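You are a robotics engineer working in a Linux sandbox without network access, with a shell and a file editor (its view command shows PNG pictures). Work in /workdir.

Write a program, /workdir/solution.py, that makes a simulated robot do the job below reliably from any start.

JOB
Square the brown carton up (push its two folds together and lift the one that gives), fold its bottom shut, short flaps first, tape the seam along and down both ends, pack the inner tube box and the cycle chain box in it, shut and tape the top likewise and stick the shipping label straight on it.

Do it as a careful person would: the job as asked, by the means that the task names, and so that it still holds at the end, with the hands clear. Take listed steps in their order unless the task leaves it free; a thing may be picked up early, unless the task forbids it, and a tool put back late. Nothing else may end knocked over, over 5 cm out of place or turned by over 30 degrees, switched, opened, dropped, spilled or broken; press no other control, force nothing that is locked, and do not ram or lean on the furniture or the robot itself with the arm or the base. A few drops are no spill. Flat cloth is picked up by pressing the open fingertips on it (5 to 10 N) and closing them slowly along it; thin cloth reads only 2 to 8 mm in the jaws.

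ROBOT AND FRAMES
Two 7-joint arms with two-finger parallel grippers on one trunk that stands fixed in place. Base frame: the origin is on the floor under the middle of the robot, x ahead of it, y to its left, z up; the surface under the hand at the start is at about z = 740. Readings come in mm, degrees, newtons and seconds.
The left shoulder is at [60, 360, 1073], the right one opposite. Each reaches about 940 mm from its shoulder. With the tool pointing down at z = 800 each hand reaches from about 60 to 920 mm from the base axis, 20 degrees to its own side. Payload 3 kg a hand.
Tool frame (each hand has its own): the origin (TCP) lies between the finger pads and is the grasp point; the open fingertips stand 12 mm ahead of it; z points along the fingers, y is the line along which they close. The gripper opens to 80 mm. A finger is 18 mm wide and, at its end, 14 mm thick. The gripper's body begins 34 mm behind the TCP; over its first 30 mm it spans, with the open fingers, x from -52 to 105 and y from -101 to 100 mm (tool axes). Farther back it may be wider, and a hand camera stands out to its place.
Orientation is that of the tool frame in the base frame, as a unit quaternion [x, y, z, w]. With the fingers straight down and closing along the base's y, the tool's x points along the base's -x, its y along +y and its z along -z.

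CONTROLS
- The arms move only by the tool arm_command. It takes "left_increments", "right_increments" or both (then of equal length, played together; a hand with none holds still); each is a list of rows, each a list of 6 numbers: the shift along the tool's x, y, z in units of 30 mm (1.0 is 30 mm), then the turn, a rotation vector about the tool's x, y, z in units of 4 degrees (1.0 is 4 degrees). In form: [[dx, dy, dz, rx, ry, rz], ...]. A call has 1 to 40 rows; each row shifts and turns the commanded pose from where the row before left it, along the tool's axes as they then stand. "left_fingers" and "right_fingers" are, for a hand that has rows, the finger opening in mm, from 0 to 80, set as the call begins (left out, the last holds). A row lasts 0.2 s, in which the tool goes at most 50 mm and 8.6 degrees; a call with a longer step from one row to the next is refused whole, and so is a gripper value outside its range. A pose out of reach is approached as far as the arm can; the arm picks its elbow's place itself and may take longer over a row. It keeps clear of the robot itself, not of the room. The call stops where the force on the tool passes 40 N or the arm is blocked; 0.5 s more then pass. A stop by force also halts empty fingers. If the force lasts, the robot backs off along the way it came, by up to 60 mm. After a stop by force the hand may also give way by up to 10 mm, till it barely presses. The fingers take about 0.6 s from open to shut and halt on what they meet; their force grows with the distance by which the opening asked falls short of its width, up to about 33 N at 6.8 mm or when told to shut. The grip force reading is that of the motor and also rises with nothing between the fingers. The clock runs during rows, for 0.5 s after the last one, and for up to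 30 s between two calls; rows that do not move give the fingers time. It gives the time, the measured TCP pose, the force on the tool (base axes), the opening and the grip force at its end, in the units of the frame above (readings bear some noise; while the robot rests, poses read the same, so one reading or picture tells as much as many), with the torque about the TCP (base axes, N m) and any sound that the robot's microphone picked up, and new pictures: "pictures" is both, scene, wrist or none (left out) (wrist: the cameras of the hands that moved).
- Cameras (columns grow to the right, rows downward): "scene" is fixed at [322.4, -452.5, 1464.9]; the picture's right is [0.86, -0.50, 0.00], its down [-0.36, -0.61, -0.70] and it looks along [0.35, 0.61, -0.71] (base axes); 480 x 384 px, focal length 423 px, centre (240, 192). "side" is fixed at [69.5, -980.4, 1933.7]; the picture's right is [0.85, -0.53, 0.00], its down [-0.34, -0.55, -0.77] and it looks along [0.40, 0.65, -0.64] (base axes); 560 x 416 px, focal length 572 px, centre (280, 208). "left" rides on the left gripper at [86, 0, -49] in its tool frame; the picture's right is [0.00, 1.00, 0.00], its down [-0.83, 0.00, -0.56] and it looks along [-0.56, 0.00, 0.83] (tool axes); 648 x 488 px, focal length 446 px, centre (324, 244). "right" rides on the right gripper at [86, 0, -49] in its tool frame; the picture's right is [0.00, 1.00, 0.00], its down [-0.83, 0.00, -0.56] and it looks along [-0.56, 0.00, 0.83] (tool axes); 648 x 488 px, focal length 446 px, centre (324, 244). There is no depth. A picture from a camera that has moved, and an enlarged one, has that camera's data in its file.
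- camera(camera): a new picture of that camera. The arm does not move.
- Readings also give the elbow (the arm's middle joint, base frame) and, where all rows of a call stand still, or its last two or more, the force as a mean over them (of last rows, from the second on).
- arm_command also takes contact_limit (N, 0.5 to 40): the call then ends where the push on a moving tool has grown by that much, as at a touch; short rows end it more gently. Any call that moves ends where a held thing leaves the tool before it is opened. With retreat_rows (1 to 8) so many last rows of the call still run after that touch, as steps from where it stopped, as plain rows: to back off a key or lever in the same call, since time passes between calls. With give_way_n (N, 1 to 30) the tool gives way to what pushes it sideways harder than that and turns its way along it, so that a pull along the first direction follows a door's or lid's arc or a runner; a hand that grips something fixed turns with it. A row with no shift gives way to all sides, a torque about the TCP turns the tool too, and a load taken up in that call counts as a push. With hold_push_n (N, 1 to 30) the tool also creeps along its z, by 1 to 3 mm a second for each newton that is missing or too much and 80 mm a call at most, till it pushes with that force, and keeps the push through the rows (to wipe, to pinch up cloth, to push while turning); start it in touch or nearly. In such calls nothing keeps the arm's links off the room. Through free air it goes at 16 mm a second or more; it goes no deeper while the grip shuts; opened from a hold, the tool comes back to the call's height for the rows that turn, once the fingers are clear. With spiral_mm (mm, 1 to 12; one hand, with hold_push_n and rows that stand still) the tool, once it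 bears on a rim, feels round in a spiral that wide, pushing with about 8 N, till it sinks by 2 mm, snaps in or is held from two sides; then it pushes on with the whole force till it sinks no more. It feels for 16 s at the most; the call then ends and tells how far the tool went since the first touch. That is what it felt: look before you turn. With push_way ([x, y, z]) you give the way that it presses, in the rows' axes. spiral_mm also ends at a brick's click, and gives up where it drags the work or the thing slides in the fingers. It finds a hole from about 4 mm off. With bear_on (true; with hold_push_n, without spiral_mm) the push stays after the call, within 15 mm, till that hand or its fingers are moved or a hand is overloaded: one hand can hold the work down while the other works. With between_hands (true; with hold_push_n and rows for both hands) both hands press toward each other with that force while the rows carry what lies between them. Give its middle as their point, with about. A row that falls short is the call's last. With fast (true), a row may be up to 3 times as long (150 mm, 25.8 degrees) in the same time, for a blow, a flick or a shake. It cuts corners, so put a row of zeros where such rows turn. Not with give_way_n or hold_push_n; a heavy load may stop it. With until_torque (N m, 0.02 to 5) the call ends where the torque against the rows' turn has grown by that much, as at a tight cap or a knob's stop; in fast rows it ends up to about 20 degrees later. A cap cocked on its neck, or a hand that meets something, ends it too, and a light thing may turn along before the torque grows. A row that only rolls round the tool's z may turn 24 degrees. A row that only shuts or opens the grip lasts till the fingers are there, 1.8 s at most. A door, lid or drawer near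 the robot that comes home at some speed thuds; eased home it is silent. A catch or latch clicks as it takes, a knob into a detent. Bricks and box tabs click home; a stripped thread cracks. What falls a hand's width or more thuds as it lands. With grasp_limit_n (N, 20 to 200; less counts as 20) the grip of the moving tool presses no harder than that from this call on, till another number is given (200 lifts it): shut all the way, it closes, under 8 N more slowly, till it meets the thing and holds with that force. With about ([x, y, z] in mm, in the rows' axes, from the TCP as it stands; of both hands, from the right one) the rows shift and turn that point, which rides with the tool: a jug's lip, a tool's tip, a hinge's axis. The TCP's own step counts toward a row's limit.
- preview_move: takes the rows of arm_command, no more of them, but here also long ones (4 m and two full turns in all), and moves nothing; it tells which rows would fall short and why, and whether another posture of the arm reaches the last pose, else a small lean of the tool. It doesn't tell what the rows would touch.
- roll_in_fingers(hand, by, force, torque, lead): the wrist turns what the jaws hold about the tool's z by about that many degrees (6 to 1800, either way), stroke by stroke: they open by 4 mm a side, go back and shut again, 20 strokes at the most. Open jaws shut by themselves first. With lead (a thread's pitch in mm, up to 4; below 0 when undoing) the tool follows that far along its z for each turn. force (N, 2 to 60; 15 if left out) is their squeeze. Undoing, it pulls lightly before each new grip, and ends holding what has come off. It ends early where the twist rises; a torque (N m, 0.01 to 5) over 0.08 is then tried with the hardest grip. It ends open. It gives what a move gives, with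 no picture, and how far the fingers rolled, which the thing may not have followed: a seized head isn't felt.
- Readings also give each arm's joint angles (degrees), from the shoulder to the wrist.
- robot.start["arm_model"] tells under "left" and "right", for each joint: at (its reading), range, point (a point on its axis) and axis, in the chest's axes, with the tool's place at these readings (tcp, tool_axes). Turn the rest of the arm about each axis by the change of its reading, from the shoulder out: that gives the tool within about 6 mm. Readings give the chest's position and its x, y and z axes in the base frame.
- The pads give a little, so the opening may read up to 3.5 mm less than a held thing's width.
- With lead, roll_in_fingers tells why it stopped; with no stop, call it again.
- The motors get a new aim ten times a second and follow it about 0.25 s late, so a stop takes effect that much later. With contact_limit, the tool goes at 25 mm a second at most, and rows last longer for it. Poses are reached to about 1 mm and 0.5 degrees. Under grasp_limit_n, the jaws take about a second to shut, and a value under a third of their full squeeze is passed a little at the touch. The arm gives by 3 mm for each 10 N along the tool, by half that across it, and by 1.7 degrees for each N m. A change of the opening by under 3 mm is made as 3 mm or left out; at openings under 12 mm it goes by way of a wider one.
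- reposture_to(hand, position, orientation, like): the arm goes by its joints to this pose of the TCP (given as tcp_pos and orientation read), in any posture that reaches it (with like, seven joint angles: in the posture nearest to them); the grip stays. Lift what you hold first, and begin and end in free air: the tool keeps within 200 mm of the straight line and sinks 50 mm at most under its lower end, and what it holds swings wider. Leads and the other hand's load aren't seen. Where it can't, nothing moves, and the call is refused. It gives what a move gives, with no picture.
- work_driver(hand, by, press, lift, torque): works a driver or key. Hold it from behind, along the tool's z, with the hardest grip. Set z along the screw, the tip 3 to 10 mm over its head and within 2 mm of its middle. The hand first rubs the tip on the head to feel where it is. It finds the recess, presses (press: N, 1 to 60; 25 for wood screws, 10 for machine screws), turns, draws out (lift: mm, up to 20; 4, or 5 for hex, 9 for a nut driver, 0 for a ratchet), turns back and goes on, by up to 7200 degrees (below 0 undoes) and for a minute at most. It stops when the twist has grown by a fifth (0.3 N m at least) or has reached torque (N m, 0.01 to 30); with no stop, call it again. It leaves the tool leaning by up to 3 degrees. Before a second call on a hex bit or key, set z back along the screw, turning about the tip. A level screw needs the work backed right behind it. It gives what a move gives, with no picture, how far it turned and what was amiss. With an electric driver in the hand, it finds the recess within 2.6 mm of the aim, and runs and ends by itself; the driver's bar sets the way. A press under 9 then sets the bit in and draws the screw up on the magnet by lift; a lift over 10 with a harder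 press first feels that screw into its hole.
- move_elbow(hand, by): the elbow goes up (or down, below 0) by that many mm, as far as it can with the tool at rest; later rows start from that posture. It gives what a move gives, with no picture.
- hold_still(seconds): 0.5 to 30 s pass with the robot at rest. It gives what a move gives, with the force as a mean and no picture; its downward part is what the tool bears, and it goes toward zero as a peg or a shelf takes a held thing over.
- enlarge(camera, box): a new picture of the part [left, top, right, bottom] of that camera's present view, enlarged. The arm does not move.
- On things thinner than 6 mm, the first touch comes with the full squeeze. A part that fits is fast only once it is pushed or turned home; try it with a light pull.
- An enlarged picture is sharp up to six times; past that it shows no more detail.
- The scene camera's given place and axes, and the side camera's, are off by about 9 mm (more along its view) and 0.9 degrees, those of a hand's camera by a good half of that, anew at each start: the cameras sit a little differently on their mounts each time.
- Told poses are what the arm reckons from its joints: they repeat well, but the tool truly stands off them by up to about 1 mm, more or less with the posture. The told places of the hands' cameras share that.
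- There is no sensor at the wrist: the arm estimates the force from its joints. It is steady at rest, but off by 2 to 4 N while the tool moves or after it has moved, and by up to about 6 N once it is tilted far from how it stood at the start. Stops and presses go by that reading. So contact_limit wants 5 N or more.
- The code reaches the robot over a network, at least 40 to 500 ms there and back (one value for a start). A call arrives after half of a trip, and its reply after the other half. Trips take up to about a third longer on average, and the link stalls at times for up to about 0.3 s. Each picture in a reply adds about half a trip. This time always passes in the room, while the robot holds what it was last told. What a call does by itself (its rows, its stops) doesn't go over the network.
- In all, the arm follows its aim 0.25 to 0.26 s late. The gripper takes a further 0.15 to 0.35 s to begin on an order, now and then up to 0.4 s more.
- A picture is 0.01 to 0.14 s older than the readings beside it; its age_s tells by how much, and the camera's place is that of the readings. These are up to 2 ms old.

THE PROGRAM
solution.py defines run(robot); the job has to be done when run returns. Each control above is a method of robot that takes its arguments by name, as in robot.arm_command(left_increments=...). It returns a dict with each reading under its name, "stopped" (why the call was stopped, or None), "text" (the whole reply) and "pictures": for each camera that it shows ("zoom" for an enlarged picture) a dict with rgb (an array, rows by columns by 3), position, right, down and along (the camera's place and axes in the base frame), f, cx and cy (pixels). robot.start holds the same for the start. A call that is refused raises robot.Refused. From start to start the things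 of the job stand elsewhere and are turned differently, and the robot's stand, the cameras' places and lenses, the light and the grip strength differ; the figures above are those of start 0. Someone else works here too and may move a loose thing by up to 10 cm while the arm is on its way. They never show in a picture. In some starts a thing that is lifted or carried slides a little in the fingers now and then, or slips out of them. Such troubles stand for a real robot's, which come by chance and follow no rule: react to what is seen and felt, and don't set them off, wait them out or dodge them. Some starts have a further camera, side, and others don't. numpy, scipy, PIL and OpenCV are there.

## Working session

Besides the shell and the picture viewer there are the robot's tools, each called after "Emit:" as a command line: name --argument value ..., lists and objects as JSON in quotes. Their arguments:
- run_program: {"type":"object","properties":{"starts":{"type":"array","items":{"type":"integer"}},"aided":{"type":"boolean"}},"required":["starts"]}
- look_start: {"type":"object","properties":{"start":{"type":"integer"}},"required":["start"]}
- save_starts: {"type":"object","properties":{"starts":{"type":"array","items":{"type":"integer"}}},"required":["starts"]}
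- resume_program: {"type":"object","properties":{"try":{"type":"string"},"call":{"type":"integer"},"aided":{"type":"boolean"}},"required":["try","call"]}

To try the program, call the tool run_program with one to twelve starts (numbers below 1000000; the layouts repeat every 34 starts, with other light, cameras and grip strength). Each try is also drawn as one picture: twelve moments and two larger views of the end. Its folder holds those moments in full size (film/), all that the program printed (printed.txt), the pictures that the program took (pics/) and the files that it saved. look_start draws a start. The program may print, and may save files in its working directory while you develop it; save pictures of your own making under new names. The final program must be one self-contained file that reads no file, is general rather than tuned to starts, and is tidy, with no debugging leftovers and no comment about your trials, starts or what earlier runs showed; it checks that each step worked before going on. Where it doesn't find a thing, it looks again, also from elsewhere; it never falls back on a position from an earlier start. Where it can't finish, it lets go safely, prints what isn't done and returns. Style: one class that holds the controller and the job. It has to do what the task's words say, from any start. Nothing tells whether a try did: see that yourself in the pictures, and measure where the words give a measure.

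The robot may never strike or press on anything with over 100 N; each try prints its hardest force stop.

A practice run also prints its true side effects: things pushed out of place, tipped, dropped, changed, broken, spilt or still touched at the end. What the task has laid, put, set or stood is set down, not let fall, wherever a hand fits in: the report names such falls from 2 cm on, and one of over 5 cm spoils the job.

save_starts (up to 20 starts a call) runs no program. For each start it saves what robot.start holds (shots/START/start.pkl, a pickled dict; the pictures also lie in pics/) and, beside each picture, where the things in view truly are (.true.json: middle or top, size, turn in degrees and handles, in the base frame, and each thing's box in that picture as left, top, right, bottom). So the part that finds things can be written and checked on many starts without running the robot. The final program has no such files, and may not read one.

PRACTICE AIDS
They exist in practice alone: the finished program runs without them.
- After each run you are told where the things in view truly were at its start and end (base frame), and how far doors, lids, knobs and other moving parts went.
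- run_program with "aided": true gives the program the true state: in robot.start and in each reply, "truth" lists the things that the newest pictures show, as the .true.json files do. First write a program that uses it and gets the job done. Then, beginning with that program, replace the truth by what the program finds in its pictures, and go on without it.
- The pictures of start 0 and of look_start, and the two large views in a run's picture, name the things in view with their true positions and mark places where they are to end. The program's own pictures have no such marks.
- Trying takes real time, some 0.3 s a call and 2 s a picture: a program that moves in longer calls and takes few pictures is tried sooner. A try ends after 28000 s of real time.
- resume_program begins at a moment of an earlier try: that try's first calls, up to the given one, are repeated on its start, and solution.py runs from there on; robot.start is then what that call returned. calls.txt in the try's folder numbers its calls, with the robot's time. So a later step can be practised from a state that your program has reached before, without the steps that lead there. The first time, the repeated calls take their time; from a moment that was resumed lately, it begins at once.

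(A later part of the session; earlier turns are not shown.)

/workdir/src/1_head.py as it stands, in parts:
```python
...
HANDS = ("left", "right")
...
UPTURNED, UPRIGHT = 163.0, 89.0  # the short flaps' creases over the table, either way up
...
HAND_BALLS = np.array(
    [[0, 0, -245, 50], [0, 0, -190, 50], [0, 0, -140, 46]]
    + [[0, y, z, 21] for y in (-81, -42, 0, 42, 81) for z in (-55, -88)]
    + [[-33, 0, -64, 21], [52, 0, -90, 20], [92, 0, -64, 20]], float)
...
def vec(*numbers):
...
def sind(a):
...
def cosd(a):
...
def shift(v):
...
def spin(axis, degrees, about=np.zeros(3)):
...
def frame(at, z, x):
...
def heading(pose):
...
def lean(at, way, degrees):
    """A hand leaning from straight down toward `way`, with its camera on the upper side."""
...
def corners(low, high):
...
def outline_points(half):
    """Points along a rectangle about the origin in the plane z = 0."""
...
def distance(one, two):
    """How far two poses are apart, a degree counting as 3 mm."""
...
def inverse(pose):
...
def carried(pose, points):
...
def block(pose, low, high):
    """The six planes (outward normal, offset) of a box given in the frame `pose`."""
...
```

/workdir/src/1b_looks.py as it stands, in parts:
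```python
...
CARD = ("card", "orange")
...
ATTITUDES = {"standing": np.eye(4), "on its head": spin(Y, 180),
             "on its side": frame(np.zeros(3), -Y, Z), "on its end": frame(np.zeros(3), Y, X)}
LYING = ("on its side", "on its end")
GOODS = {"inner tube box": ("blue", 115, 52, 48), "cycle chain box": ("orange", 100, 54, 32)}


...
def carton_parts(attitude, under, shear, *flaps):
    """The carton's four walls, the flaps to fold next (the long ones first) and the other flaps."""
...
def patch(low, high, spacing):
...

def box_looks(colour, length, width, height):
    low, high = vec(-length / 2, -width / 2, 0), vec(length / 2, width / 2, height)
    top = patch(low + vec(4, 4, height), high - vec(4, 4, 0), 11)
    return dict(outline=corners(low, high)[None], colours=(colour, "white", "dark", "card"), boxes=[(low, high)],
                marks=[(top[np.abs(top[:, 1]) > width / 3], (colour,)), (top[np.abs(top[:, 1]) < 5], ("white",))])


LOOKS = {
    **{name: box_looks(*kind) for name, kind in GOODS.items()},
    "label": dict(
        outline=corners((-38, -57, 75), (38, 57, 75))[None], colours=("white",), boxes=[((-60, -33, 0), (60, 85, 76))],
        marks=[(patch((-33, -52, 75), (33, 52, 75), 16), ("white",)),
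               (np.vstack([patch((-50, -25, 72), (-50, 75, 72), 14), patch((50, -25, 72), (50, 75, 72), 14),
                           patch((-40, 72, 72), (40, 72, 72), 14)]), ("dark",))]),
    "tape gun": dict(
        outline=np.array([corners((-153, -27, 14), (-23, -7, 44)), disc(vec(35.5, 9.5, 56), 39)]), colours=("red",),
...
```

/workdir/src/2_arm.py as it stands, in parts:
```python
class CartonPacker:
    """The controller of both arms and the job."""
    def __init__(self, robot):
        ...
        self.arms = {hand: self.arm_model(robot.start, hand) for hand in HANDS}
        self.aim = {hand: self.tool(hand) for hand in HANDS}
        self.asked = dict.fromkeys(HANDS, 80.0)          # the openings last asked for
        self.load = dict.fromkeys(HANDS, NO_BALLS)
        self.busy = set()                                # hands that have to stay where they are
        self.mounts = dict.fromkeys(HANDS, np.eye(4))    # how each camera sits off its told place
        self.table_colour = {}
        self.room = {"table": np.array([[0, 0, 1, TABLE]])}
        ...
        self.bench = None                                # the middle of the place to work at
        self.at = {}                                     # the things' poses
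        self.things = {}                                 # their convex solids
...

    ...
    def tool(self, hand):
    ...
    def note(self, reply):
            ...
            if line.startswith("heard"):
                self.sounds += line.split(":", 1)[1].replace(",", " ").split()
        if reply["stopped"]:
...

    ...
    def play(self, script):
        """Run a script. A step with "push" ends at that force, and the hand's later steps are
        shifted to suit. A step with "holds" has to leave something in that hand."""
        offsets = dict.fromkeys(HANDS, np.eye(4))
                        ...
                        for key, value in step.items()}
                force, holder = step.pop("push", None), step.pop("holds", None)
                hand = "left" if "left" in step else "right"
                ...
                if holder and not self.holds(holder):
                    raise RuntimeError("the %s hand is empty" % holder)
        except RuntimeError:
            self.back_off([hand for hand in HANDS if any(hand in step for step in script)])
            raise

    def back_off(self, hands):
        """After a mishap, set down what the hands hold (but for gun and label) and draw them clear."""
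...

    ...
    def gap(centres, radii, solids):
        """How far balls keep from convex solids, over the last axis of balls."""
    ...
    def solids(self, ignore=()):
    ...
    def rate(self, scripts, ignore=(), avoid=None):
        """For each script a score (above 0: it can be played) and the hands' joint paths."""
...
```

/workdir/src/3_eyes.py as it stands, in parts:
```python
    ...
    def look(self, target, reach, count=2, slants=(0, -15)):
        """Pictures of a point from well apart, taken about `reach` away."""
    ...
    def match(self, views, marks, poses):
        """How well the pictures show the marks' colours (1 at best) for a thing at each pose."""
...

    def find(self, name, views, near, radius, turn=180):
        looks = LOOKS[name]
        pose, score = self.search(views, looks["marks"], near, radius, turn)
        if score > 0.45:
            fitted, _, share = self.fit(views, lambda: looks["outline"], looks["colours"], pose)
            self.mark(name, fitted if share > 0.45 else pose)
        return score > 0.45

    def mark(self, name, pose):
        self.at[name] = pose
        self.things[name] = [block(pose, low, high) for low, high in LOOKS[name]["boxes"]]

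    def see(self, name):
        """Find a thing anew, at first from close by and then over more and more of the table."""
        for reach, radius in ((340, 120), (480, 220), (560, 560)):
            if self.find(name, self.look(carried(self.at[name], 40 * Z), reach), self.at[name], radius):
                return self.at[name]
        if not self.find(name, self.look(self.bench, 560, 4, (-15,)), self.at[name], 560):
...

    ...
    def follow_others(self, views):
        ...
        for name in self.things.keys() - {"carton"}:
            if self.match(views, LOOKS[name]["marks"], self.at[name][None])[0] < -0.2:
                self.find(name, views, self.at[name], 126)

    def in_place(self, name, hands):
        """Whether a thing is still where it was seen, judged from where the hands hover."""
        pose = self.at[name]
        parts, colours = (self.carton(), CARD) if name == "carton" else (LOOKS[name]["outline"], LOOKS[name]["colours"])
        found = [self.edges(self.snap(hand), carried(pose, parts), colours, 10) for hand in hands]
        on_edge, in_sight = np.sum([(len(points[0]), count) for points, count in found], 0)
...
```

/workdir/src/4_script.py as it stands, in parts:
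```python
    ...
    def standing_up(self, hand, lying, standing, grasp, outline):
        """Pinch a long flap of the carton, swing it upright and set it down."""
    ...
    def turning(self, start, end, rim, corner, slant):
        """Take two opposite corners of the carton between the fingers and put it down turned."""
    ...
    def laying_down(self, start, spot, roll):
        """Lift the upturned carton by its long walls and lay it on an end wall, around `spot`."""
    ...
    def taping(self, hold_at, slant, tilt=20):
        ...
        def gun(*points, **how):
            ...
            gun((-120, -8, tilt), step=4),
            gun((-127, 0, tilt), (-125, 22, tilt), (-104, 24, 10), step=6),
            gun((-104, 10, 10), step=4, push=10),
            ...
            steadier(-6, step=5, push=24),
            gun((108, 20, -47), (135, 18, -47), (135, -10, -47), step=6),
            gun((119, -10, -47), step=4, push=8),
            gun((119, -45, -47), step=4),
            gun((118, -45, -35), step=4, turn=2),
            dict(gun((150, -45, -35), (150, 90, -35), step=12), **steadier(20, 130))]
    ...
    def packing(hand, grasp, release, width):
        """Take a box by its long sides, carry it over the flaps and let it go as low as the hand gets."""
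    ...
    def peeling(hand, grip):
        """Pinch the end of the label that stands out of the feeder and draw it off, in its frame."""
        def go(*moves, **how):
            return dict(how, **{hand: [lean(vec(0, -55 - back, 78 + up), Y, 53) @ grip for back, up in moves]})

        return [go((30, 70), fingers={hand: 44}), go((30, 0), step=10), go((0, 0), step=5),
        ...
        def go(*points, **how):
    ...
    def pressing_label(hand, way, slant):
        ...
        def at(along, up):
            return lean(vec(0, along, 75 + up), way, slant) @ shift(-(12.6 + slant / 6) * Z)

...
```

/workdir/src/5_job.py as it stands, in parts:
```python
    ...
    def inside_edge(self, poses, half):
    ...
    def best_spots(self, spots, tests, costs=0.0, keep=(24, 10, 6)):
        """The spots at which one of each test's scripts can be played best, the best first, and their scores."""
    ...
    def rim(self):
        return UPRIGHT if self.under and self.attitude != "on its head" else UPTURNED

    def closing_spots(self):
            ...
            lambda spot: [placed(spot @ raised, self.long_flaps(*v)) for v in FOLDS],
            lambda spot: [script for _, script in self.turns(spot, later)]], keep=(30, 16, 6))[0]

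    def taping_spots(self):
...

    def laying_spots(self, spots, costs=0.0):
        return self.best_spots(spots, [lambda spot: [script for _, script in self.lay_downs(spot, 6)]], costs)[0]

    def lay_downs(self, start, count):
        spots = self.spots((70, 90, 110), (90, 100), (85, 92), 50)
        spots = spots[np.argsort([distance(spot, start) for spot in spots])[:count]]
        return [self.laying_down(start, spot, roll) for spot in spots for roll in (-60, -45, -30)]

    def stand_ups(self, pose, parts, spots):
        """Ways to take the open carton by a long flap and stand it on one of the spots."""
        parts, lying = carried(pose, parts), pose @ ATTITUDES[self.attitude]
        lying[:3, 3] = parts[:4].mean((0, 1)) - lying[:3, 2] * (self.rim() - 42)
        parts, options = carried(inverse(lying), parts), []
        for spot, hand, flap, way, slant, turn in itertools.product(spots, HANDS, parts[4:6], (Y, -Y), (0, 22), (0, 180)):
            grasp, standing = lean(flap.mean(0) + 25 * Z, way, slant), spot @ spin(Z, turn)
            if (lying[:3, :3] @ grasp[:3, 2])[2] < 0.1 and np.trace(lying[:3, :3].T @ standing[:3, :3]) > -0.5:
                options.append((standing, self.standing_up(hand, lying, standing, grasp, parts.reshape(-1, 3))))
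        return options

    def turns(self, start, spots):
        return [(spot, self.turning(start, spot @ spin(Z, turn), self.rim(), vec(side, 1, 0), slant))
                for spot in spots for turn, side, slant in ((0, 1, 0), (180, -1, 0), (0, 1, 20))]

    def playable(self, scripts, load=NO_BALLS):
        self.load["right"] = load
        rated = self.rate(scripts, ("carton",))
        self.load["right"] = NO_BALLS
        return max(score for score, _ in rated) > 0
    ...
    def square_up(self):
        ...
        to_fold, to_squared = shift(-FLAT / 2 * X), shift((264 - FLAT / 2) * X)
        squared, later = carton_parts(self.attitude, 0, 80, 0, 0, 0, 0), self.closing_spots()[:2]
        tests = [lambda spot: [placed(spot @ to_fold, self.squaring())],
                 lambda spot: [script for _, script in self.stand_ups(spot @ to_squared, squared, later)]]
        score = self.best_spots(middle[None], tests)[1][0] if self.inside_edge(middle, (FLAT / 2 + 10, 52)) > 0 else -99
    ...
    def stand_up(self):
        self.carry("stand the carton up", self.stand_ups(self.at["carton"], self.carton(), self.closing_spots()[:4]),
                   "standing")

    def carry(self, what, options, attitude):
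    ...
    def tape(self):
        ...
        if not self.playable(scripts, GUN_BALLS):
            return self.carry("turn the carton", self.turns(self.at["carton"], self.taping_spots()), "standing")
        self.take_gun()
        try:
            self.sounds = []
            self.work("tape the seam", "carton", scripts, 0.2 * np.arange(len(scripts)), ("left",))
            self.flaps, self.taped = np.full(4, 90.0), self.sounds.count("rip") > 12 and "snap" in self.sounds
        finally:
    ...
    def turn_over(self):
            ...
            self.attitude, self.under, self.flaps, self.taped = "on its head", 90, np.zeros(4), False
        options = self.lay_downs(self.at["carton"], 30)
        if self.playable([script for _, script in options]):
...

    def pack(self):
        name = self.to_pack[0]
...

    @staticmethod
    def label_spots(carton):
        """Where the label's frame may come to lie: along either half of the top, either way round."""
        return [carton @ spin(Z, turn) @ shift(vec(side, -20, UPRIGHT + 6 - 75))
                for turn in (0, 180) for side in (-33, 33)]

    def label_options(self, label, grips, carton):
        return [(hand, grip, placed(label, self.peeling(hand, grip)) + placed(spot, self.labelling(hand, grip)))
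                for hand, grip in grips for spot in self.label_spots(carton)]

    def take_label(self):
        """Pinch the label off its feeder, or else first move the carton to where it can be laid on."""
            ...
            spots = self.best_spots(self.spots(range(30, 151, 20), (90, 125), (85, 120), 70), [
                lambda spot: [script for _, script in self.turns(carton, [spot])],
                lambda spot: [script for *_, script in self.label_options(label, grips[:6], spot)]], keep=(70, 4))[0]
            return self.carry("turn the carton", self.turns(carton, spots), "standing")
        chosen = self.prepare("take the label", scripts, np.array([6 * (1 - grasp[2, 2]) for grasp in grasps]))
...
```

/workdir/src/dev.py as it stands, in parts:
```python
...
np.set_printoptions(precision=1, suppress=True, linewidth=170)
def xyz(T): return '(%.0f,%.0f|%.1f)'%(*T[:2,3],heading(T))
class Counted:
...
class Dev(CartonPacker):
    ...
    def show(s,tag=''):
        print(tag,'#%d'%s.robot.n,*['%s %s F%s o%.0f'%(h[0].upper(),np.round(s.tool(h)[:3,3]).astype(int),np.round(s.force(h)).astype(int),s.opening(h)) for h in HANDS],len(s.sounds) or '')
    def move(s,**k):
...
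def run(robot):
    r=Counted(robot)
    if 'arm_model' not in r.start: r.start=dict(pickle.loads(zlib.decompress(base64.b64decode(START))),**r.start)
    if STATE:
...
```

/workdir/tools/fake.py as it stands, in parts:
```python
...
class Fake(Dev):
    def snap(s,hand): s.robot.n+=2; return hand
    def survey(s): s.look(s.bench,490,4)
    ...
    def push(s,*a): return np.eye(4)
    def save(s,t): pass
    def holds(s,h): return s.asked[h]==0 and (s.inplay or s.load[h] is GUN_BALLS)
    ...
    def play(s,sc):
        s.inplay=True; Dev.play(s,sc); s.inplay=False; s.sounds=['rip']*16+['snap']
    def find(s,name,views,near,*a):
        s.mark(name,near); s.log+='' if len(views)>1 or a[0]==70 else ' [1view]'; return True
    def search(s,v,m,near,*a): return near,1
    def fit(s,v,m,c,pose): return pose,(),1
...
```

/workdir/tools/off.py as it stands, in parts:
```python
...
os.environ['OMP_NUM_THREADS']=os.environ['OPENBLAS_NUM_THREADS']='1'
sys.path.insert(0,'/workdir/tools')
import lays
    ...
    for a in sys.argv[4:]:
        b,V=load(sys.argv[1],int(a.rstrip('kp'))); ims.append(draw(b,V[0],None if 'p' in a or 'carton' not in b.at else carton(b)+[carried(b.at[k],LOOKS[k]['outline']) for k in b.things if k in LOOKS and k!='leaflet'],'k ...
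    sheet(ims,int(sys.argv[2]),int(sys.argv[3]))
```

View /workdir/v/a.png

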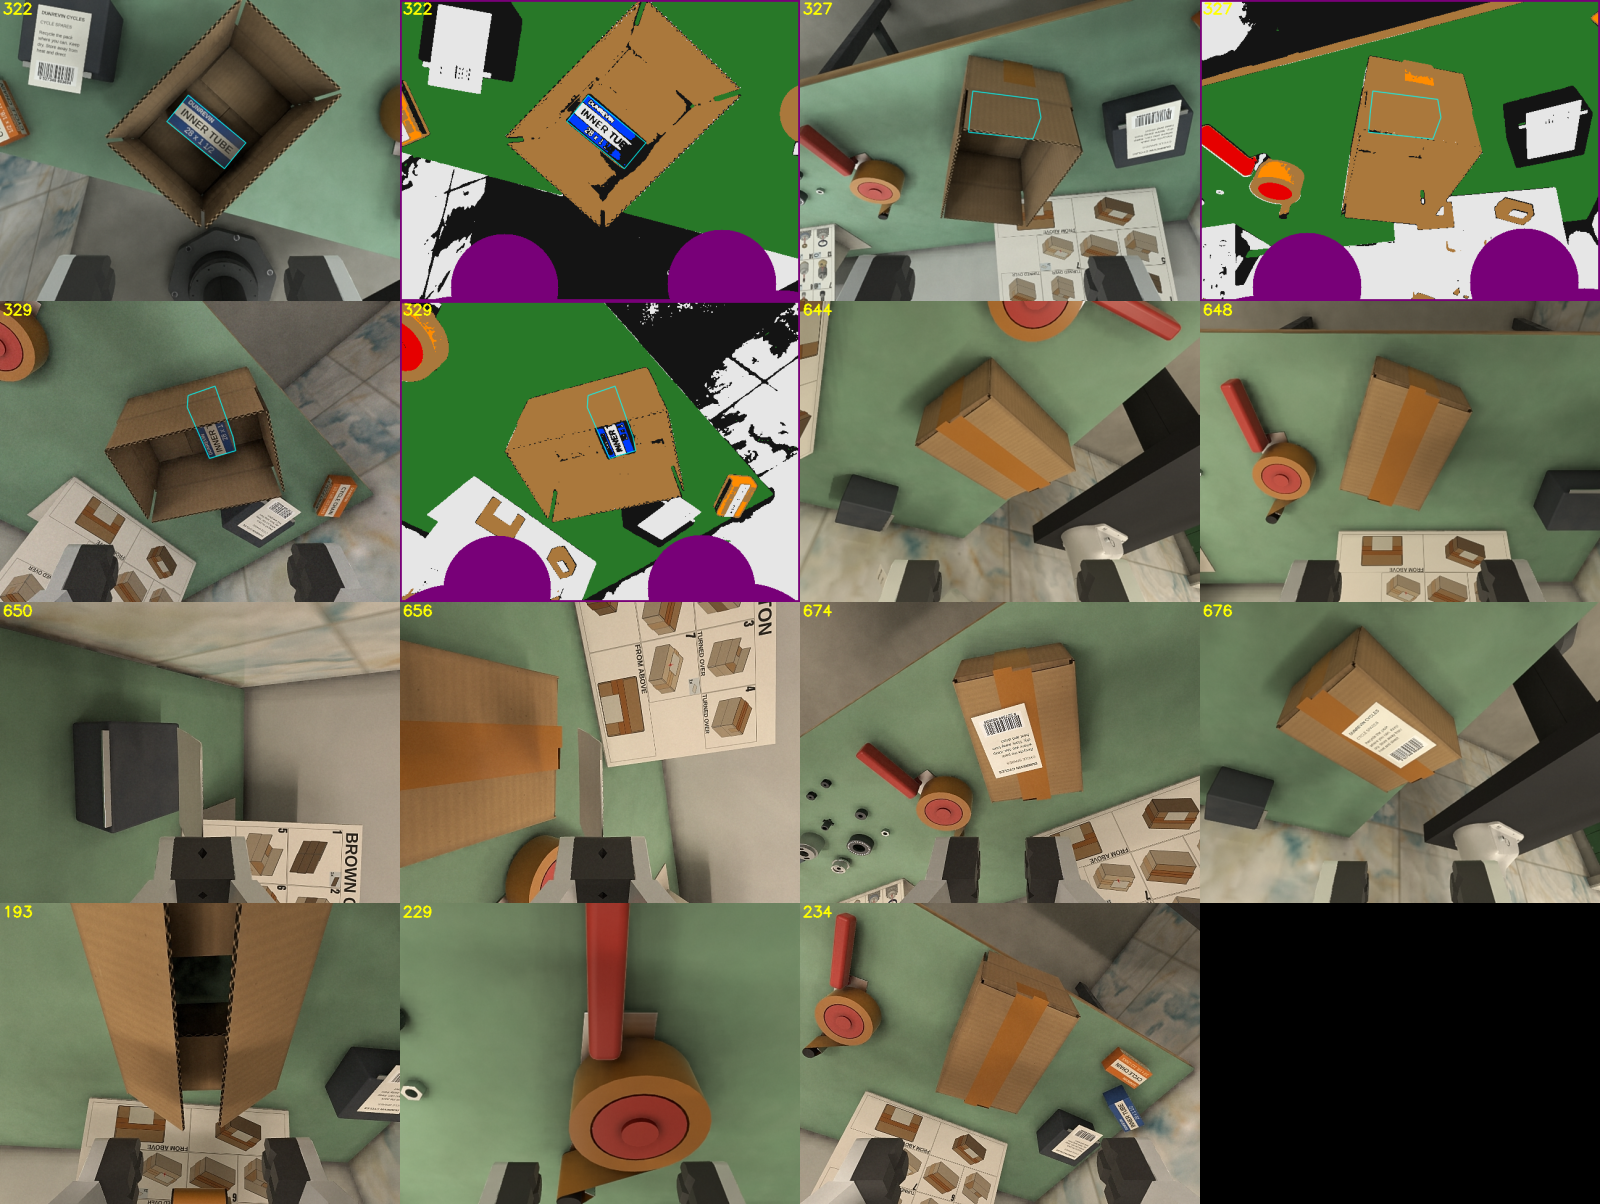

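```bash
cd /workdir
cat > /tmp/e.py <<'E'
import sys; sys.path.insert(0,'/workdir/tools')
from ed import *
sub('4_script.py','shift(-(12.6 + slant / 6) * Z)','shift(-(12.6 + abs(slant) / 8) * Z)')
sub('2_arm.py','''            self.aim = {hand: self.tool(hand) for hand in HANDS}
        return reply["stopped"]''','''            self.aim = {hand: self.tool(hand) for hand in HANDS}
            for hand in HANDS:
                if "(%s hand): the held thing left" % hand in reply["stopped"]:
                    self.asked[hand] = max(self.asked[hand], 12)
                    self.busy = self.busy - {hand}
        return reply["stopped"]''')
sub('dev.py','''def xyz(T)''','''import builtins
LOG=None
def print(*a,**k):
    builtins.print(*a,**k,file=LOG,flush=True)
    if LOG and a and str(a[0]).startswith(('While','Not done','The job','Trace','  File')): builtins.print(str(a[0])[:170])
def xyz(T)''','''    r=Counted(robot)
''','''    global LOG
    r=Counted(robot); LOG=None if globals().get('LOUD') else open('log.txt','w')
''')
E
python3 /tmp/e.py; cat > /tmp/t.py <<'E'
exec(open('/workdir/tools/off.py').read().split("if __name__")[0])
for run,lo,hi in (('066_start9',560,580),('067_start0',545,590),('067_start9',630,660)):
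    for n in [n for n in numbers(run) if lo<n<hi]:
        d=pickle.load(open(rundir(run)+'/view_%04d.pkl'%n,'rb')); g=d['state'].get('label_grip')
        T=Rotation.from_quat(d['reading']['left_orientation']).as_matrix()
        print(run,n,[(t['centre'],t['yaw']) for t in d['truth'] if t['name']=='shipping label'],np.round(d['reading']['left_tcp_pos']),d['reading']['left_opening'],'' if g is None else (Rotation.from_matrix(g[:3,:3]).as_euler('ZYX',degrees=True),'%.1f'%(heading(frame(np.zeros(3),Z,(T@g[:3,:3].T)[:,1]*-1)))))
E
python3 /tmp/t.py; grep -A8 '#216' runs/067_start9/printed.txt | cut -c1-330; grep -h -o 'tape the seam.*put' runs/06[67]*/printed.txt | cut -c1-140
```

```text
066_start9 564 [([683.0, 435.0, 815.0], -90.0)] [599. 437. 888.] 69.7 
066_start9 573 [([604.0, 434.0, 962.0], -91.0)] [ 558.  437. 1008.] 0.3 
066_start9 576 [([604.0, 434.0, 962.0], -91.0)] [ 558.  437. 1008.] 0.3 
067_start0 547 [([730.0, 377.0, 814.0], -129.0)] [729. 228. 992.] 44.1 (array([-90.,  45.,   0.]), '-90.2')
067_start0 551 [([730.0, 377.0, 814.0], -129.0)] [662. 429. 888.] 44.1 (array([-90.,  45.,   0.]), '-56.9')
067_start0 560 [([666.0, 426.0, 962.0], -130.0)] [ 632.  456. 1007.] 0.4 (array([ 90., -30.,   0.]), '51.6')
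067_start0 563 [([666.0, 427.0, 962.0], -130.0)] [ 632.  456. 1008.] 0.4 (array([ 90., -30.,   0.]), '51.6')
067_start0 565 [([666.0, 427.0, 962.0], -130.0)] [ 632.  456. 1008.] 0.4 (array([ 90., -30.,   0.]), '51.6')
067_start0 570 [([582.0, -43.0, 962.0], 110.0)] [ 624.  -29. 1007.] 0.4 (array([ 90., -30.,   0.]), '-69.0')
067_start0 586 [([605.0, -35.0, 835.0], 110.0)] [ 669.   70. 1129.] 16.3 (array([ 90., -30.,   0.]), '-119.9')
067_start0 588 [([605.0, -35.0, 835.0], 110.0)] [ 669.   70. 1129.] 16.3 (array([ 90., -30.,   0.]), '-119.9')
067_start9 632 [([683.0, 435.0, 815.0], -90.0)] [683. 289. 991.] 69.7 
067_start9 636 [([683.0, 435.0, 815.0], -90.0)] [598. 434. 888.] 69.7 
067_start9 644 [([606.0, 442.0, 960.0], -85.0)] [ 557.  435. 1008.] 0.0 (array([-90.,  30.,   0.]), '89.7')
067_start9 648 [([606.0, 442.0, 961.0], -85.0)] [ 558.  435. 1008.] 0.0 (array([-90.,  30.,   0.]), '89.7')
067_start9 650 [([606.0, 442.0, 961.0], -85.0)] [ 558.  435. 1008.] 0.0 (array([-90.,  30.,   0.]), '89.7')
067_start9 656 [([561.0, 30.0, 956.0], -102.0)] [ 513.   38. 1004.] 0.0 (array([-90.,  30.,   0.]), '71.9')
<tape  [-1.   0.2] 1.3>  take the tape gun: 0/1 score 20 #182 {137/146}  tape the seam: 0/9 score 16 #191 {284/314}[l 21>21 +0mm][r 7>7 +0mm][r 5>11 +2mm][l 30>22 -3mm][r 2>4 +11mm]   !stop #216 L [478 162 924] F[1 1 5] o69 R [ 265   80 1030] F[-1  2 -7] o22 16
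  put the tape gun back: 0/1 score 19 #223 {142/149}While taping the bottom, a move fell short: stopped in row 8 (right hand): the force on the tool passed its limit at 44 N (the readings are from after the stop); the commanded pose is now the measured one; looking again.

    C q0.91 standing (492,103|96.3) sh 93 [81 84 86 85]  err [ 0.6 -0.3  0.5] lw=92 rw=92 #236
== taping the bottom #236 t573 cpu95
<tape  [ 2.1 -3.5] -0.4>  take the tape gun: 0/1 score 19 #248 {96/149}  tape the seam: 0/9 score 17 #256 {181/206}[l 20>20 +0mm][r 8>8 -0mm][r 0>11 +6mm][l 27>27 +0mm][r 3>7 +7mm]  put the tape gun back: 0/1 score 19 #284 {116/151}
    C q0.82 standing (493,103|96.4) sh 92 [90 90 90 90]  err [ 0.6 -0.6  0.5] lw=92 rw=92 #297
== turning the carton over #297 t708 cpu98
  lay the carton down: 55/90 score 19 #300 {126/158}{130/181}
tape the seam: 1/9 score 9 #203 {282/331}[l 15>22 +2mm][r 7>7 +0mm][r 2>10 +4mm][l 30>23 -3mm][r 3>7 +8mm]  put
tape the seam: 1/9 score 12 #490 {276/284}[l 18>18 -0mm][r 5>6 +7mm][r 4>9 +3mm][l 27>27 -0mm][r 1>6 +11mm]  put
tape the seam: 0/9 score 16 #184 {272/331}[l 16>18 +2mm][r 7>7 +0mm][r 6>11 +2mm][l 28>26 -2mm][r 4>6 +2mm]  put
tape the seam: 1/9 score 12 #415 {279/283}[l 15>18 +2mm][r 6>6 +0mm][r 4>10 +3mm][l 30>24 -3mm][r 4>5 +7mm]  put
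tape the seam: 6/9 score 3 #198 {244/272}[l 18>18 +0mm][r 5>6 +3mm][r 8>10 +1mm][l 18>23 +3mm][r 3>4 +9mm]  put
tape the seam: 0/9 score 17 #256 {181/206}[l 20>20 +0mm][r 8>8 -0mm][r 0>11 +6mm][l 27>27 +0mm][r 3>7 +7mm]  put
tape the seam: 0/9 score 3 #582 {273/277}[l 15>20 +2mm][r 6>7 +1mm][r 6>8 +2mm][l 29>24 -2mm][r 1>6 +9mm]  put
```

```bash
cd /workdir && cat > /tmp/e.py <<'E'
import sys; sys.path.insert(0,'/workdir/tools')
from ed import *
# ---- rips
sub('2_arm.py','''        self.sounds = []
''','''        self.rips = 0                                    # how often the tape was heard to run off its roll
''','''                self.sounds += line.split(":", 1)[1].replace(",", " ").split()''','''                self.rips += line.count("rip")''',
'''force, holder = step.pop("push", None), step.pop("holds", None)''','''force, holder, rips = (step.pop(key, None) for key in ("push", "holds", "rips"))''',
'''                    raise RuntimeError("the %s hand is empty" % holder)
''','''                    raise RuntimeError("the %s hand is empty" % holder)
                if rips:
                    self.check_tape(rips)
''',
'''shifted to suit. A step with "holds" has to leave something in that hand."""''','''shifted to suit. A step with "holds" has to leave something in that hand, and one with
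        "rips" ends a stretch of tape."""''',
'''    def back_off(self, hands):''','''    def check_tape(self, least):
        heard, self.rips = self.rips, 0
        if heard < least:
            raise RuntimeError("the tape does not take")

    def back_off(self, hands):''')
sub('dev.py',"len(s.sounds) or ''","s.rips or ''","    def snap(s,hand):","    def check_tape(s,n): print('rips%d'%s.rips,end=''); CartonPacker.check_tape(s,n)\n    def snap(s,hand):")
sub('4_script.py','(-104, 24, 10), step=6),','(-104, 24, 10), step=6, rips=2),',
'''gun((108, 20, -47), (135, 18, -47), (135, -10, -47), step=6),
            gun((119, -10, -47), step=4, push=8),
            gun((119, -45, -47), step=4),
            gun((118, -45, -35), step=4, turn=2),''','''gun((108, 20, -47), (135, 18, -52), (135, -10, -52), step=6, rips=8),
            gun((116, -10, -52), step=4, push=6),
            gun((116, -45, -52), step=4),
            gun((116, -45, -35), step=4, turn=2, rips=2),''',
'''        def go(*moves, **how):
            return dict(how, **{hand: [lean(vec(0, -55 - back, 78 + up), Y, 53) @ grip for back, up in moves]})
''','''        def go(*moves, **how):
            return dict(how, **{hand: [lean(vec(0, -55 - back, 78 + up), Y, 53) @ grip for back, up in moves]})
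''')
sub('5_job.py','''            self.sounds = []
''','''            self.rips = 0
''','''np.full(4, 90.0), self.sounds.count("rip") > 12 and "snap" in self.sounds''','np.full(4, 90.0), True')
# ---- boxes
cut('1b_looks.py','def box_looks','    "label": dict(','''def box_looks(colour, length, width, height):
    low, high = vec(-length / 2, -width / 2, 0), vec(length / 2, width / 2, height)
    top = patch(low + vec(4, 4, height), high - vec(4, 4, 0), 11)
    colours = (colour, "white", "dark", "card")
    return dict(outline=corners(low, high)[None], colours=colours, boxes=[(low, high)], size=(length, width, height),
                marks=[(top[np.abs(top[:, 1]) > width / 4], (colour,)), (top, colours[:3])])


# The boxes' looks as they lie flat and as they lie on a long side.
GOODS = {name: (box_looks(colour, length, width, height), box_looks(colour, length, height, width))
         for name, colour, length, width, height in (("inner tube box", "blue", 115, 52, 48),
                                                     ("cycle chain box", "orange", 100, 54, 32))}
LOOKS = {
    **{name: ways[0] for name, ways in GOODS.items()},
''')
sub('1b_looks.py','''GOODS = {"inner tube box": ("blue", 115, 52, 48), "cycle chain box": ("orange", 100, 54, 32)}
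''','')
sub('2_arm.py','''        self.at = {}   ''','''        self.looks = dict(LOOKS)
        self.at = {}   ''')
cut('3_eyes.py','    def find(self, name','    def see(self','''    def find(self, name, views, near, radius, turn=180):
        found = []
        for looks in GOODS.get(name, [self.looks[name]]):
            pose, score = self.search(views, looks["marks"], near, radius, turn)
            if score > 0.45:
                fitted, _, share = self.fit(views, lambda: looks["outline"], looks["colours"], pose)
                found.append((share + score / 2 - 0.1 * len(found), looks, fitted if share > 0.45 else pose))
        if found:
            _, self.looks[name], pose = max(found, key=lambda entry: entry[0])
            self.mark(name, pose)
        return bool(found)

    def mark(self, name, pose):
        self.at[name] = pose
        self.things[name] = [block(pose, low, high) for low, high in self.looks[name]["boxes"]]

''')
sub('3_eyes.py','''self.match(views, LOOKS[name]["marks"]''','''self.match(views, self.looks[name]["marks"]''',
'''        pose = self.at[name]
        parts, colours = (self.carton(), CARD) if name == "carton" else (LOOKS[name]["outline"], LOOKS[name]["colours"])
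''','''        pose, looks = self.at[name], self.looks.get(name)
        parts, colours = (looks["outline"], looks["colours"]) if looks else (self.carton(), CARD)
''')
sub('4_script.py','''    @staticmethod
    def peeling(hand, grip):''','''    @staticmethod
    def dragging(hand, start, end):
        """Press the fingers on a box's top and draw it along the table."""
        def at(pose, up, **how):
            return dict(how, **{hand: [pose @ lean(Z * (12.6 + up), X, 0)]})

        return [at(start, 110, fingers={hand: 12}), at(start, 14, step=15), at(start, -3, step=4, push=9),
                at(end, -3, step=6), at(end, 110, step=15)]

    @staticmethod
    def peeling(hand, grip):''')
cut('5_job.py','    def pack(self):','    @staticmethod\n    def label_spots','''    def packings(self, name, box):
        """Ways to take a box from the pose `box` into the carton's free half, each with its cost."""
        _, width, height = self.looks[name]["size"]
        carton, options = self.at["carton"], []
        taken = [carried(inverse(carton), self.at[other][:3, 3])[1] for other in GOODS if other not in self.to_pack]
        for hand, turn, along, slant, half, side in itertools.product(
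                HANDS, (0, 180), (0, -22, 22), (0, -20), (0, 180), [-np.copysign(1, taken[0])] if taken else (1, -1)):
            grasp = spin(Z, turn) @ lean(vec(along, 0, height - 4), X, slant)
            release = carton @ shift(vec(0, 37 * side, 138 - height)) @ spin(Z, half) @ grasp
            if self.clear_of_carton(box @ grasp):
                options.append((abs(along) / 8 - slant / 4, self.packing(hand, box @ grasp, release, width)))
        return options

    def clear_of_carton(self, tool):
        return self.gap(carried(tool, HAND_BALLS[:, :3]), HAND_BALLS[:, 3], self.things["carton"]) > 5

    def pack(self):
        """Put the next box into the carton, or else first drag it to where a hand can take it."""
        name = self.to_pack[0]
        if self.tries > 1 and self.seen_inside(name):
            return
        options = self.packings(name, self.see(name))
        if max([score for score, _ in self.rate([script for _, script in options], (name, "carton"))] + [-99]) < 0.5:
            return self.drag(name)
        costs, scripts = zip(*options)
        self.work("pack the " + name, name, scripts, np.array(costs))
        if not self.seen_inside(name):
            raise RuntimeError("the %s is not seen in the carton" % name)

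    def seen_inside(self, name):
        """Look into the carton, and tick the box off if it is there."""
        carton, marks = self.at["carton"] @ shift(7 * Z), self.looks[name]["marks"][:1]
        pose, score = self.search(self.look(carried(carton, 60 * Z), 420, 1, (30, 24)), marks, carton, 70, 96)
        if score > 0 and (np.abs(carried(inverse(carton), pose[:3, 3])) < (60, 95, 1)).all():
            self.at[name] = pose
            del self.things[name]
            self.to_pack.remove(name)
        return name not in self.to_pack

    def drag(self, name):
        box, (length, width, height) = self.at[name], self.looks[name]["size"]
        half, others = (length / 2, width / 2), self.solids(("table", name))
        ways = np.array([[shift(part * reach * vec(cosd(a), sind(a), 0)) @ box for part in (0, 0.3, 0.6, 1)]
                         for a in range(0, 360, 30) for reach in (50, 90, 130)])
        gaps = self.gap(carried(ways, outline_points(half) + 20 * Z), 0, others)
        goals = ways[(gaps.min(1) > np.minimum(gaps[:, 0], 6) - 3) & (self.inside_edge(ways[:, -1], half) > 0), -1]
        del self.things[name]
        try:
            goals = self.best_spots(goals, [lambda goal: [script for _, script in self.packings(name, goal)]],
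                                    [distance(goal, box) / 20 for goal in goals], (4,))[0]
        finally:
            self.mark(name, box)
        tops = [shift(height * Z) @ spin(Z, a) for a in range(0, 360, 30)]
        options = [(goal, self.dragging(hand, box @ top, goal @ top)) for goal in goals for hand in HANDS
                   for top in tops if self.clear_of_carton(box @ top @ lean(0 * Z, X, 0))]
        goals, scripts = zip(*options)
        self.mark(name, goals[self.work("drag the " + name, name, scripts)])

''')
# ---- lay down / stand up
cut('5_job.py','    def laying_spots(self','    def playable','''    def laying_spots(self, spots, costs=0.0):
        return self.best_spots(spots, [lambda spot: [
            script for end in self.ends_near(spot)[:6] for _, script in self.lay_downs(spot, end)]], costs)[0]

    def ends_near(self, start):
        spots = self.spots((70, 90, 110), (90, 100), (85, 92), 40)
        return spots[np.argsort([distance(spot, start) for spot in spots])]

    def lay_downs(self, start, spot):
        return [self.laying_down(start, spot, roll) for roll in (-60, -45, -30)]

    def stand_ups(self, pose, attitude, shear, flaps, spots):
        """Ways to take the open carton by a long flap and stand it on one of the spots."""
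        parts, lying = carried(pose, carton_parts(attitude, self.under, shear, *flaps)), pose @ ATTITUDES[attitude]
        lying[:3, 3] = parts[:4].mean((0, 1)) - lying[:3, 2] * (self.rim() - 42)
        parts, options = carried(inverse(lying), parts), []
        for spot, hand, flap, way, slant, turn in itertools.product(spots, HANDS, parts[4:6], (Y, -Y), (0, 22), (0, 180)):
            grasp, standing = lean(flap.mean(0) + 25 * Z, way, slant), spot @ spin(Z, turn)
            if (lying[:3, :3] @ grasp[:3, 2])[2] < 0.1 and np.trace(lying[:3, :3].T @ standing[:3, :3]) > -0.5:
                options.append((standing, self.standing_up(hand, lying, standing, grasp, parts.reshape(-1, 3))))
        return options

    def turns(self, start, spots, rim):
        return [(spot, self.turning(start, spot @ spin(Z, turn), rim, vec(side, 1, 0), slant))
                for spot in spots for turn, side, slant in ((0, 1, 0), (180, -1, 0), (0, 1, 20))]

''')
cut('5_job.py','        options = self.lay_downs(self.at["carton"], 30)','    def packings','''        start, later = self.at["carton"], self.closing_spots()[:3]
        ends, scores = self.best_spots(self.ends_near(start)[:70], [
            lambda end: [script for _, script in self.lay_downs(start, end)],
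            lambda end: [script for _, script in self.stand_ups(
                self.lay_downs(start, end)[0][0], "on its end", 90, self.flaps, later)]], keep=(30, 4))
        if scores[0] > -1:
            return self.carry("lay the carton down", [o for end in ends for o in self.lay_downs(start, end)], "on its end")
        spots = self.laying_spots(self.spots((75, 100), (90, 125), (85, 120), 50))
        self.carry("shift the carton", self.turns(start, spots[:8], UPTURNED), "on its head")

''')
sub('5_job.py','''        return UPRIGHT if self.under and self.attitude != "on its head" else UPTURNED''','''        return UPRIGHT if self.under else UPTURNED''',
'self.turns(spot, later)]','self.turns(spot, later, self.rim())]','self.turns(self.at["carton"], self.taping_spots())','self.turns(self.at["carton"], self.taping_spots(), self.rim())',
'self.turns(carton, [spot])','self.turns(carton, [spot], UPRIGHT)','self.turns(carton, spots)','self.turns(carton, spots, UPRIGHT)',
'''        squared, later = carton_parts(self.attitude, 0, 80, 0, 0, 0, 0), self.closing_spots()[:2]
''','''        later = self.closing_spots()[:2]
''','self.stand_ups(spot @ to_squared, squared, later)','self.stand_ups(spot @ to_squared, self.attitude, 80, self.flaps, later)',
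'''        self.carry("stand the carton up", self.stand_ups(self.at["carton"], self.carton(), self.closing_spots()[:4]),
                   "standing")''','''        options = self.stand_ups(self.at["carton"], self.attitude, self.shear, self.flaps, self.closing_spots()[:5])
        self.carry("stand the carton up", options, "standing")''')
E
python3 /tmp/e.py; sed -i "s/s.sounds=\['rip'\]\*16+\['snap'\]/pass/; s/    def save(s,t): pass/    def save(s,t): pass\n    def check_tape(s,n): pass/; s/def search(s,v,m,near,\*a): return near,1/def search(s,v,m,near,*a): return near@shift(37*Y*(a[0]==70)),1/" tools/fake.py
sed -i "s/LOOKS\[k\]\['outline'\]/getattr(b,'looks',LOOKS)[k]['outline']/" tools/off.py
cat > /tmp/t.py <<'E'
exec(open('/workdir/tools/off.py').read().split("if __name__")[0])
ims=[]
def strip(droop):
    a=droop*vec(0,0.45,0.8,0.95,1); c=np.cumsum(np.vstack([[0,0,-2],22.8*np.column_stack([-sind(a),0*a,cosd(a)])]),0)
    return np.array([[p+s*38*Y for p in (c[i],c[i+1]) for s in (1,-1)] for i in range(5)])
for run,n in (('067_start9',650),('067_start9',656),('067_start0',565),('067_start0',570)):
    b,V=load(run,n); A=b.tool('left')@inverse(b.label_grip)
    ims+=[draw(b,V[0],[carried(A,strip(14))])[100:,180:480],draw(b,V[0],None,True)[100:,180:480]]
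sheet(ims,4,300)
E
python3 /tmp/t.py
```

```text
(no output)
```

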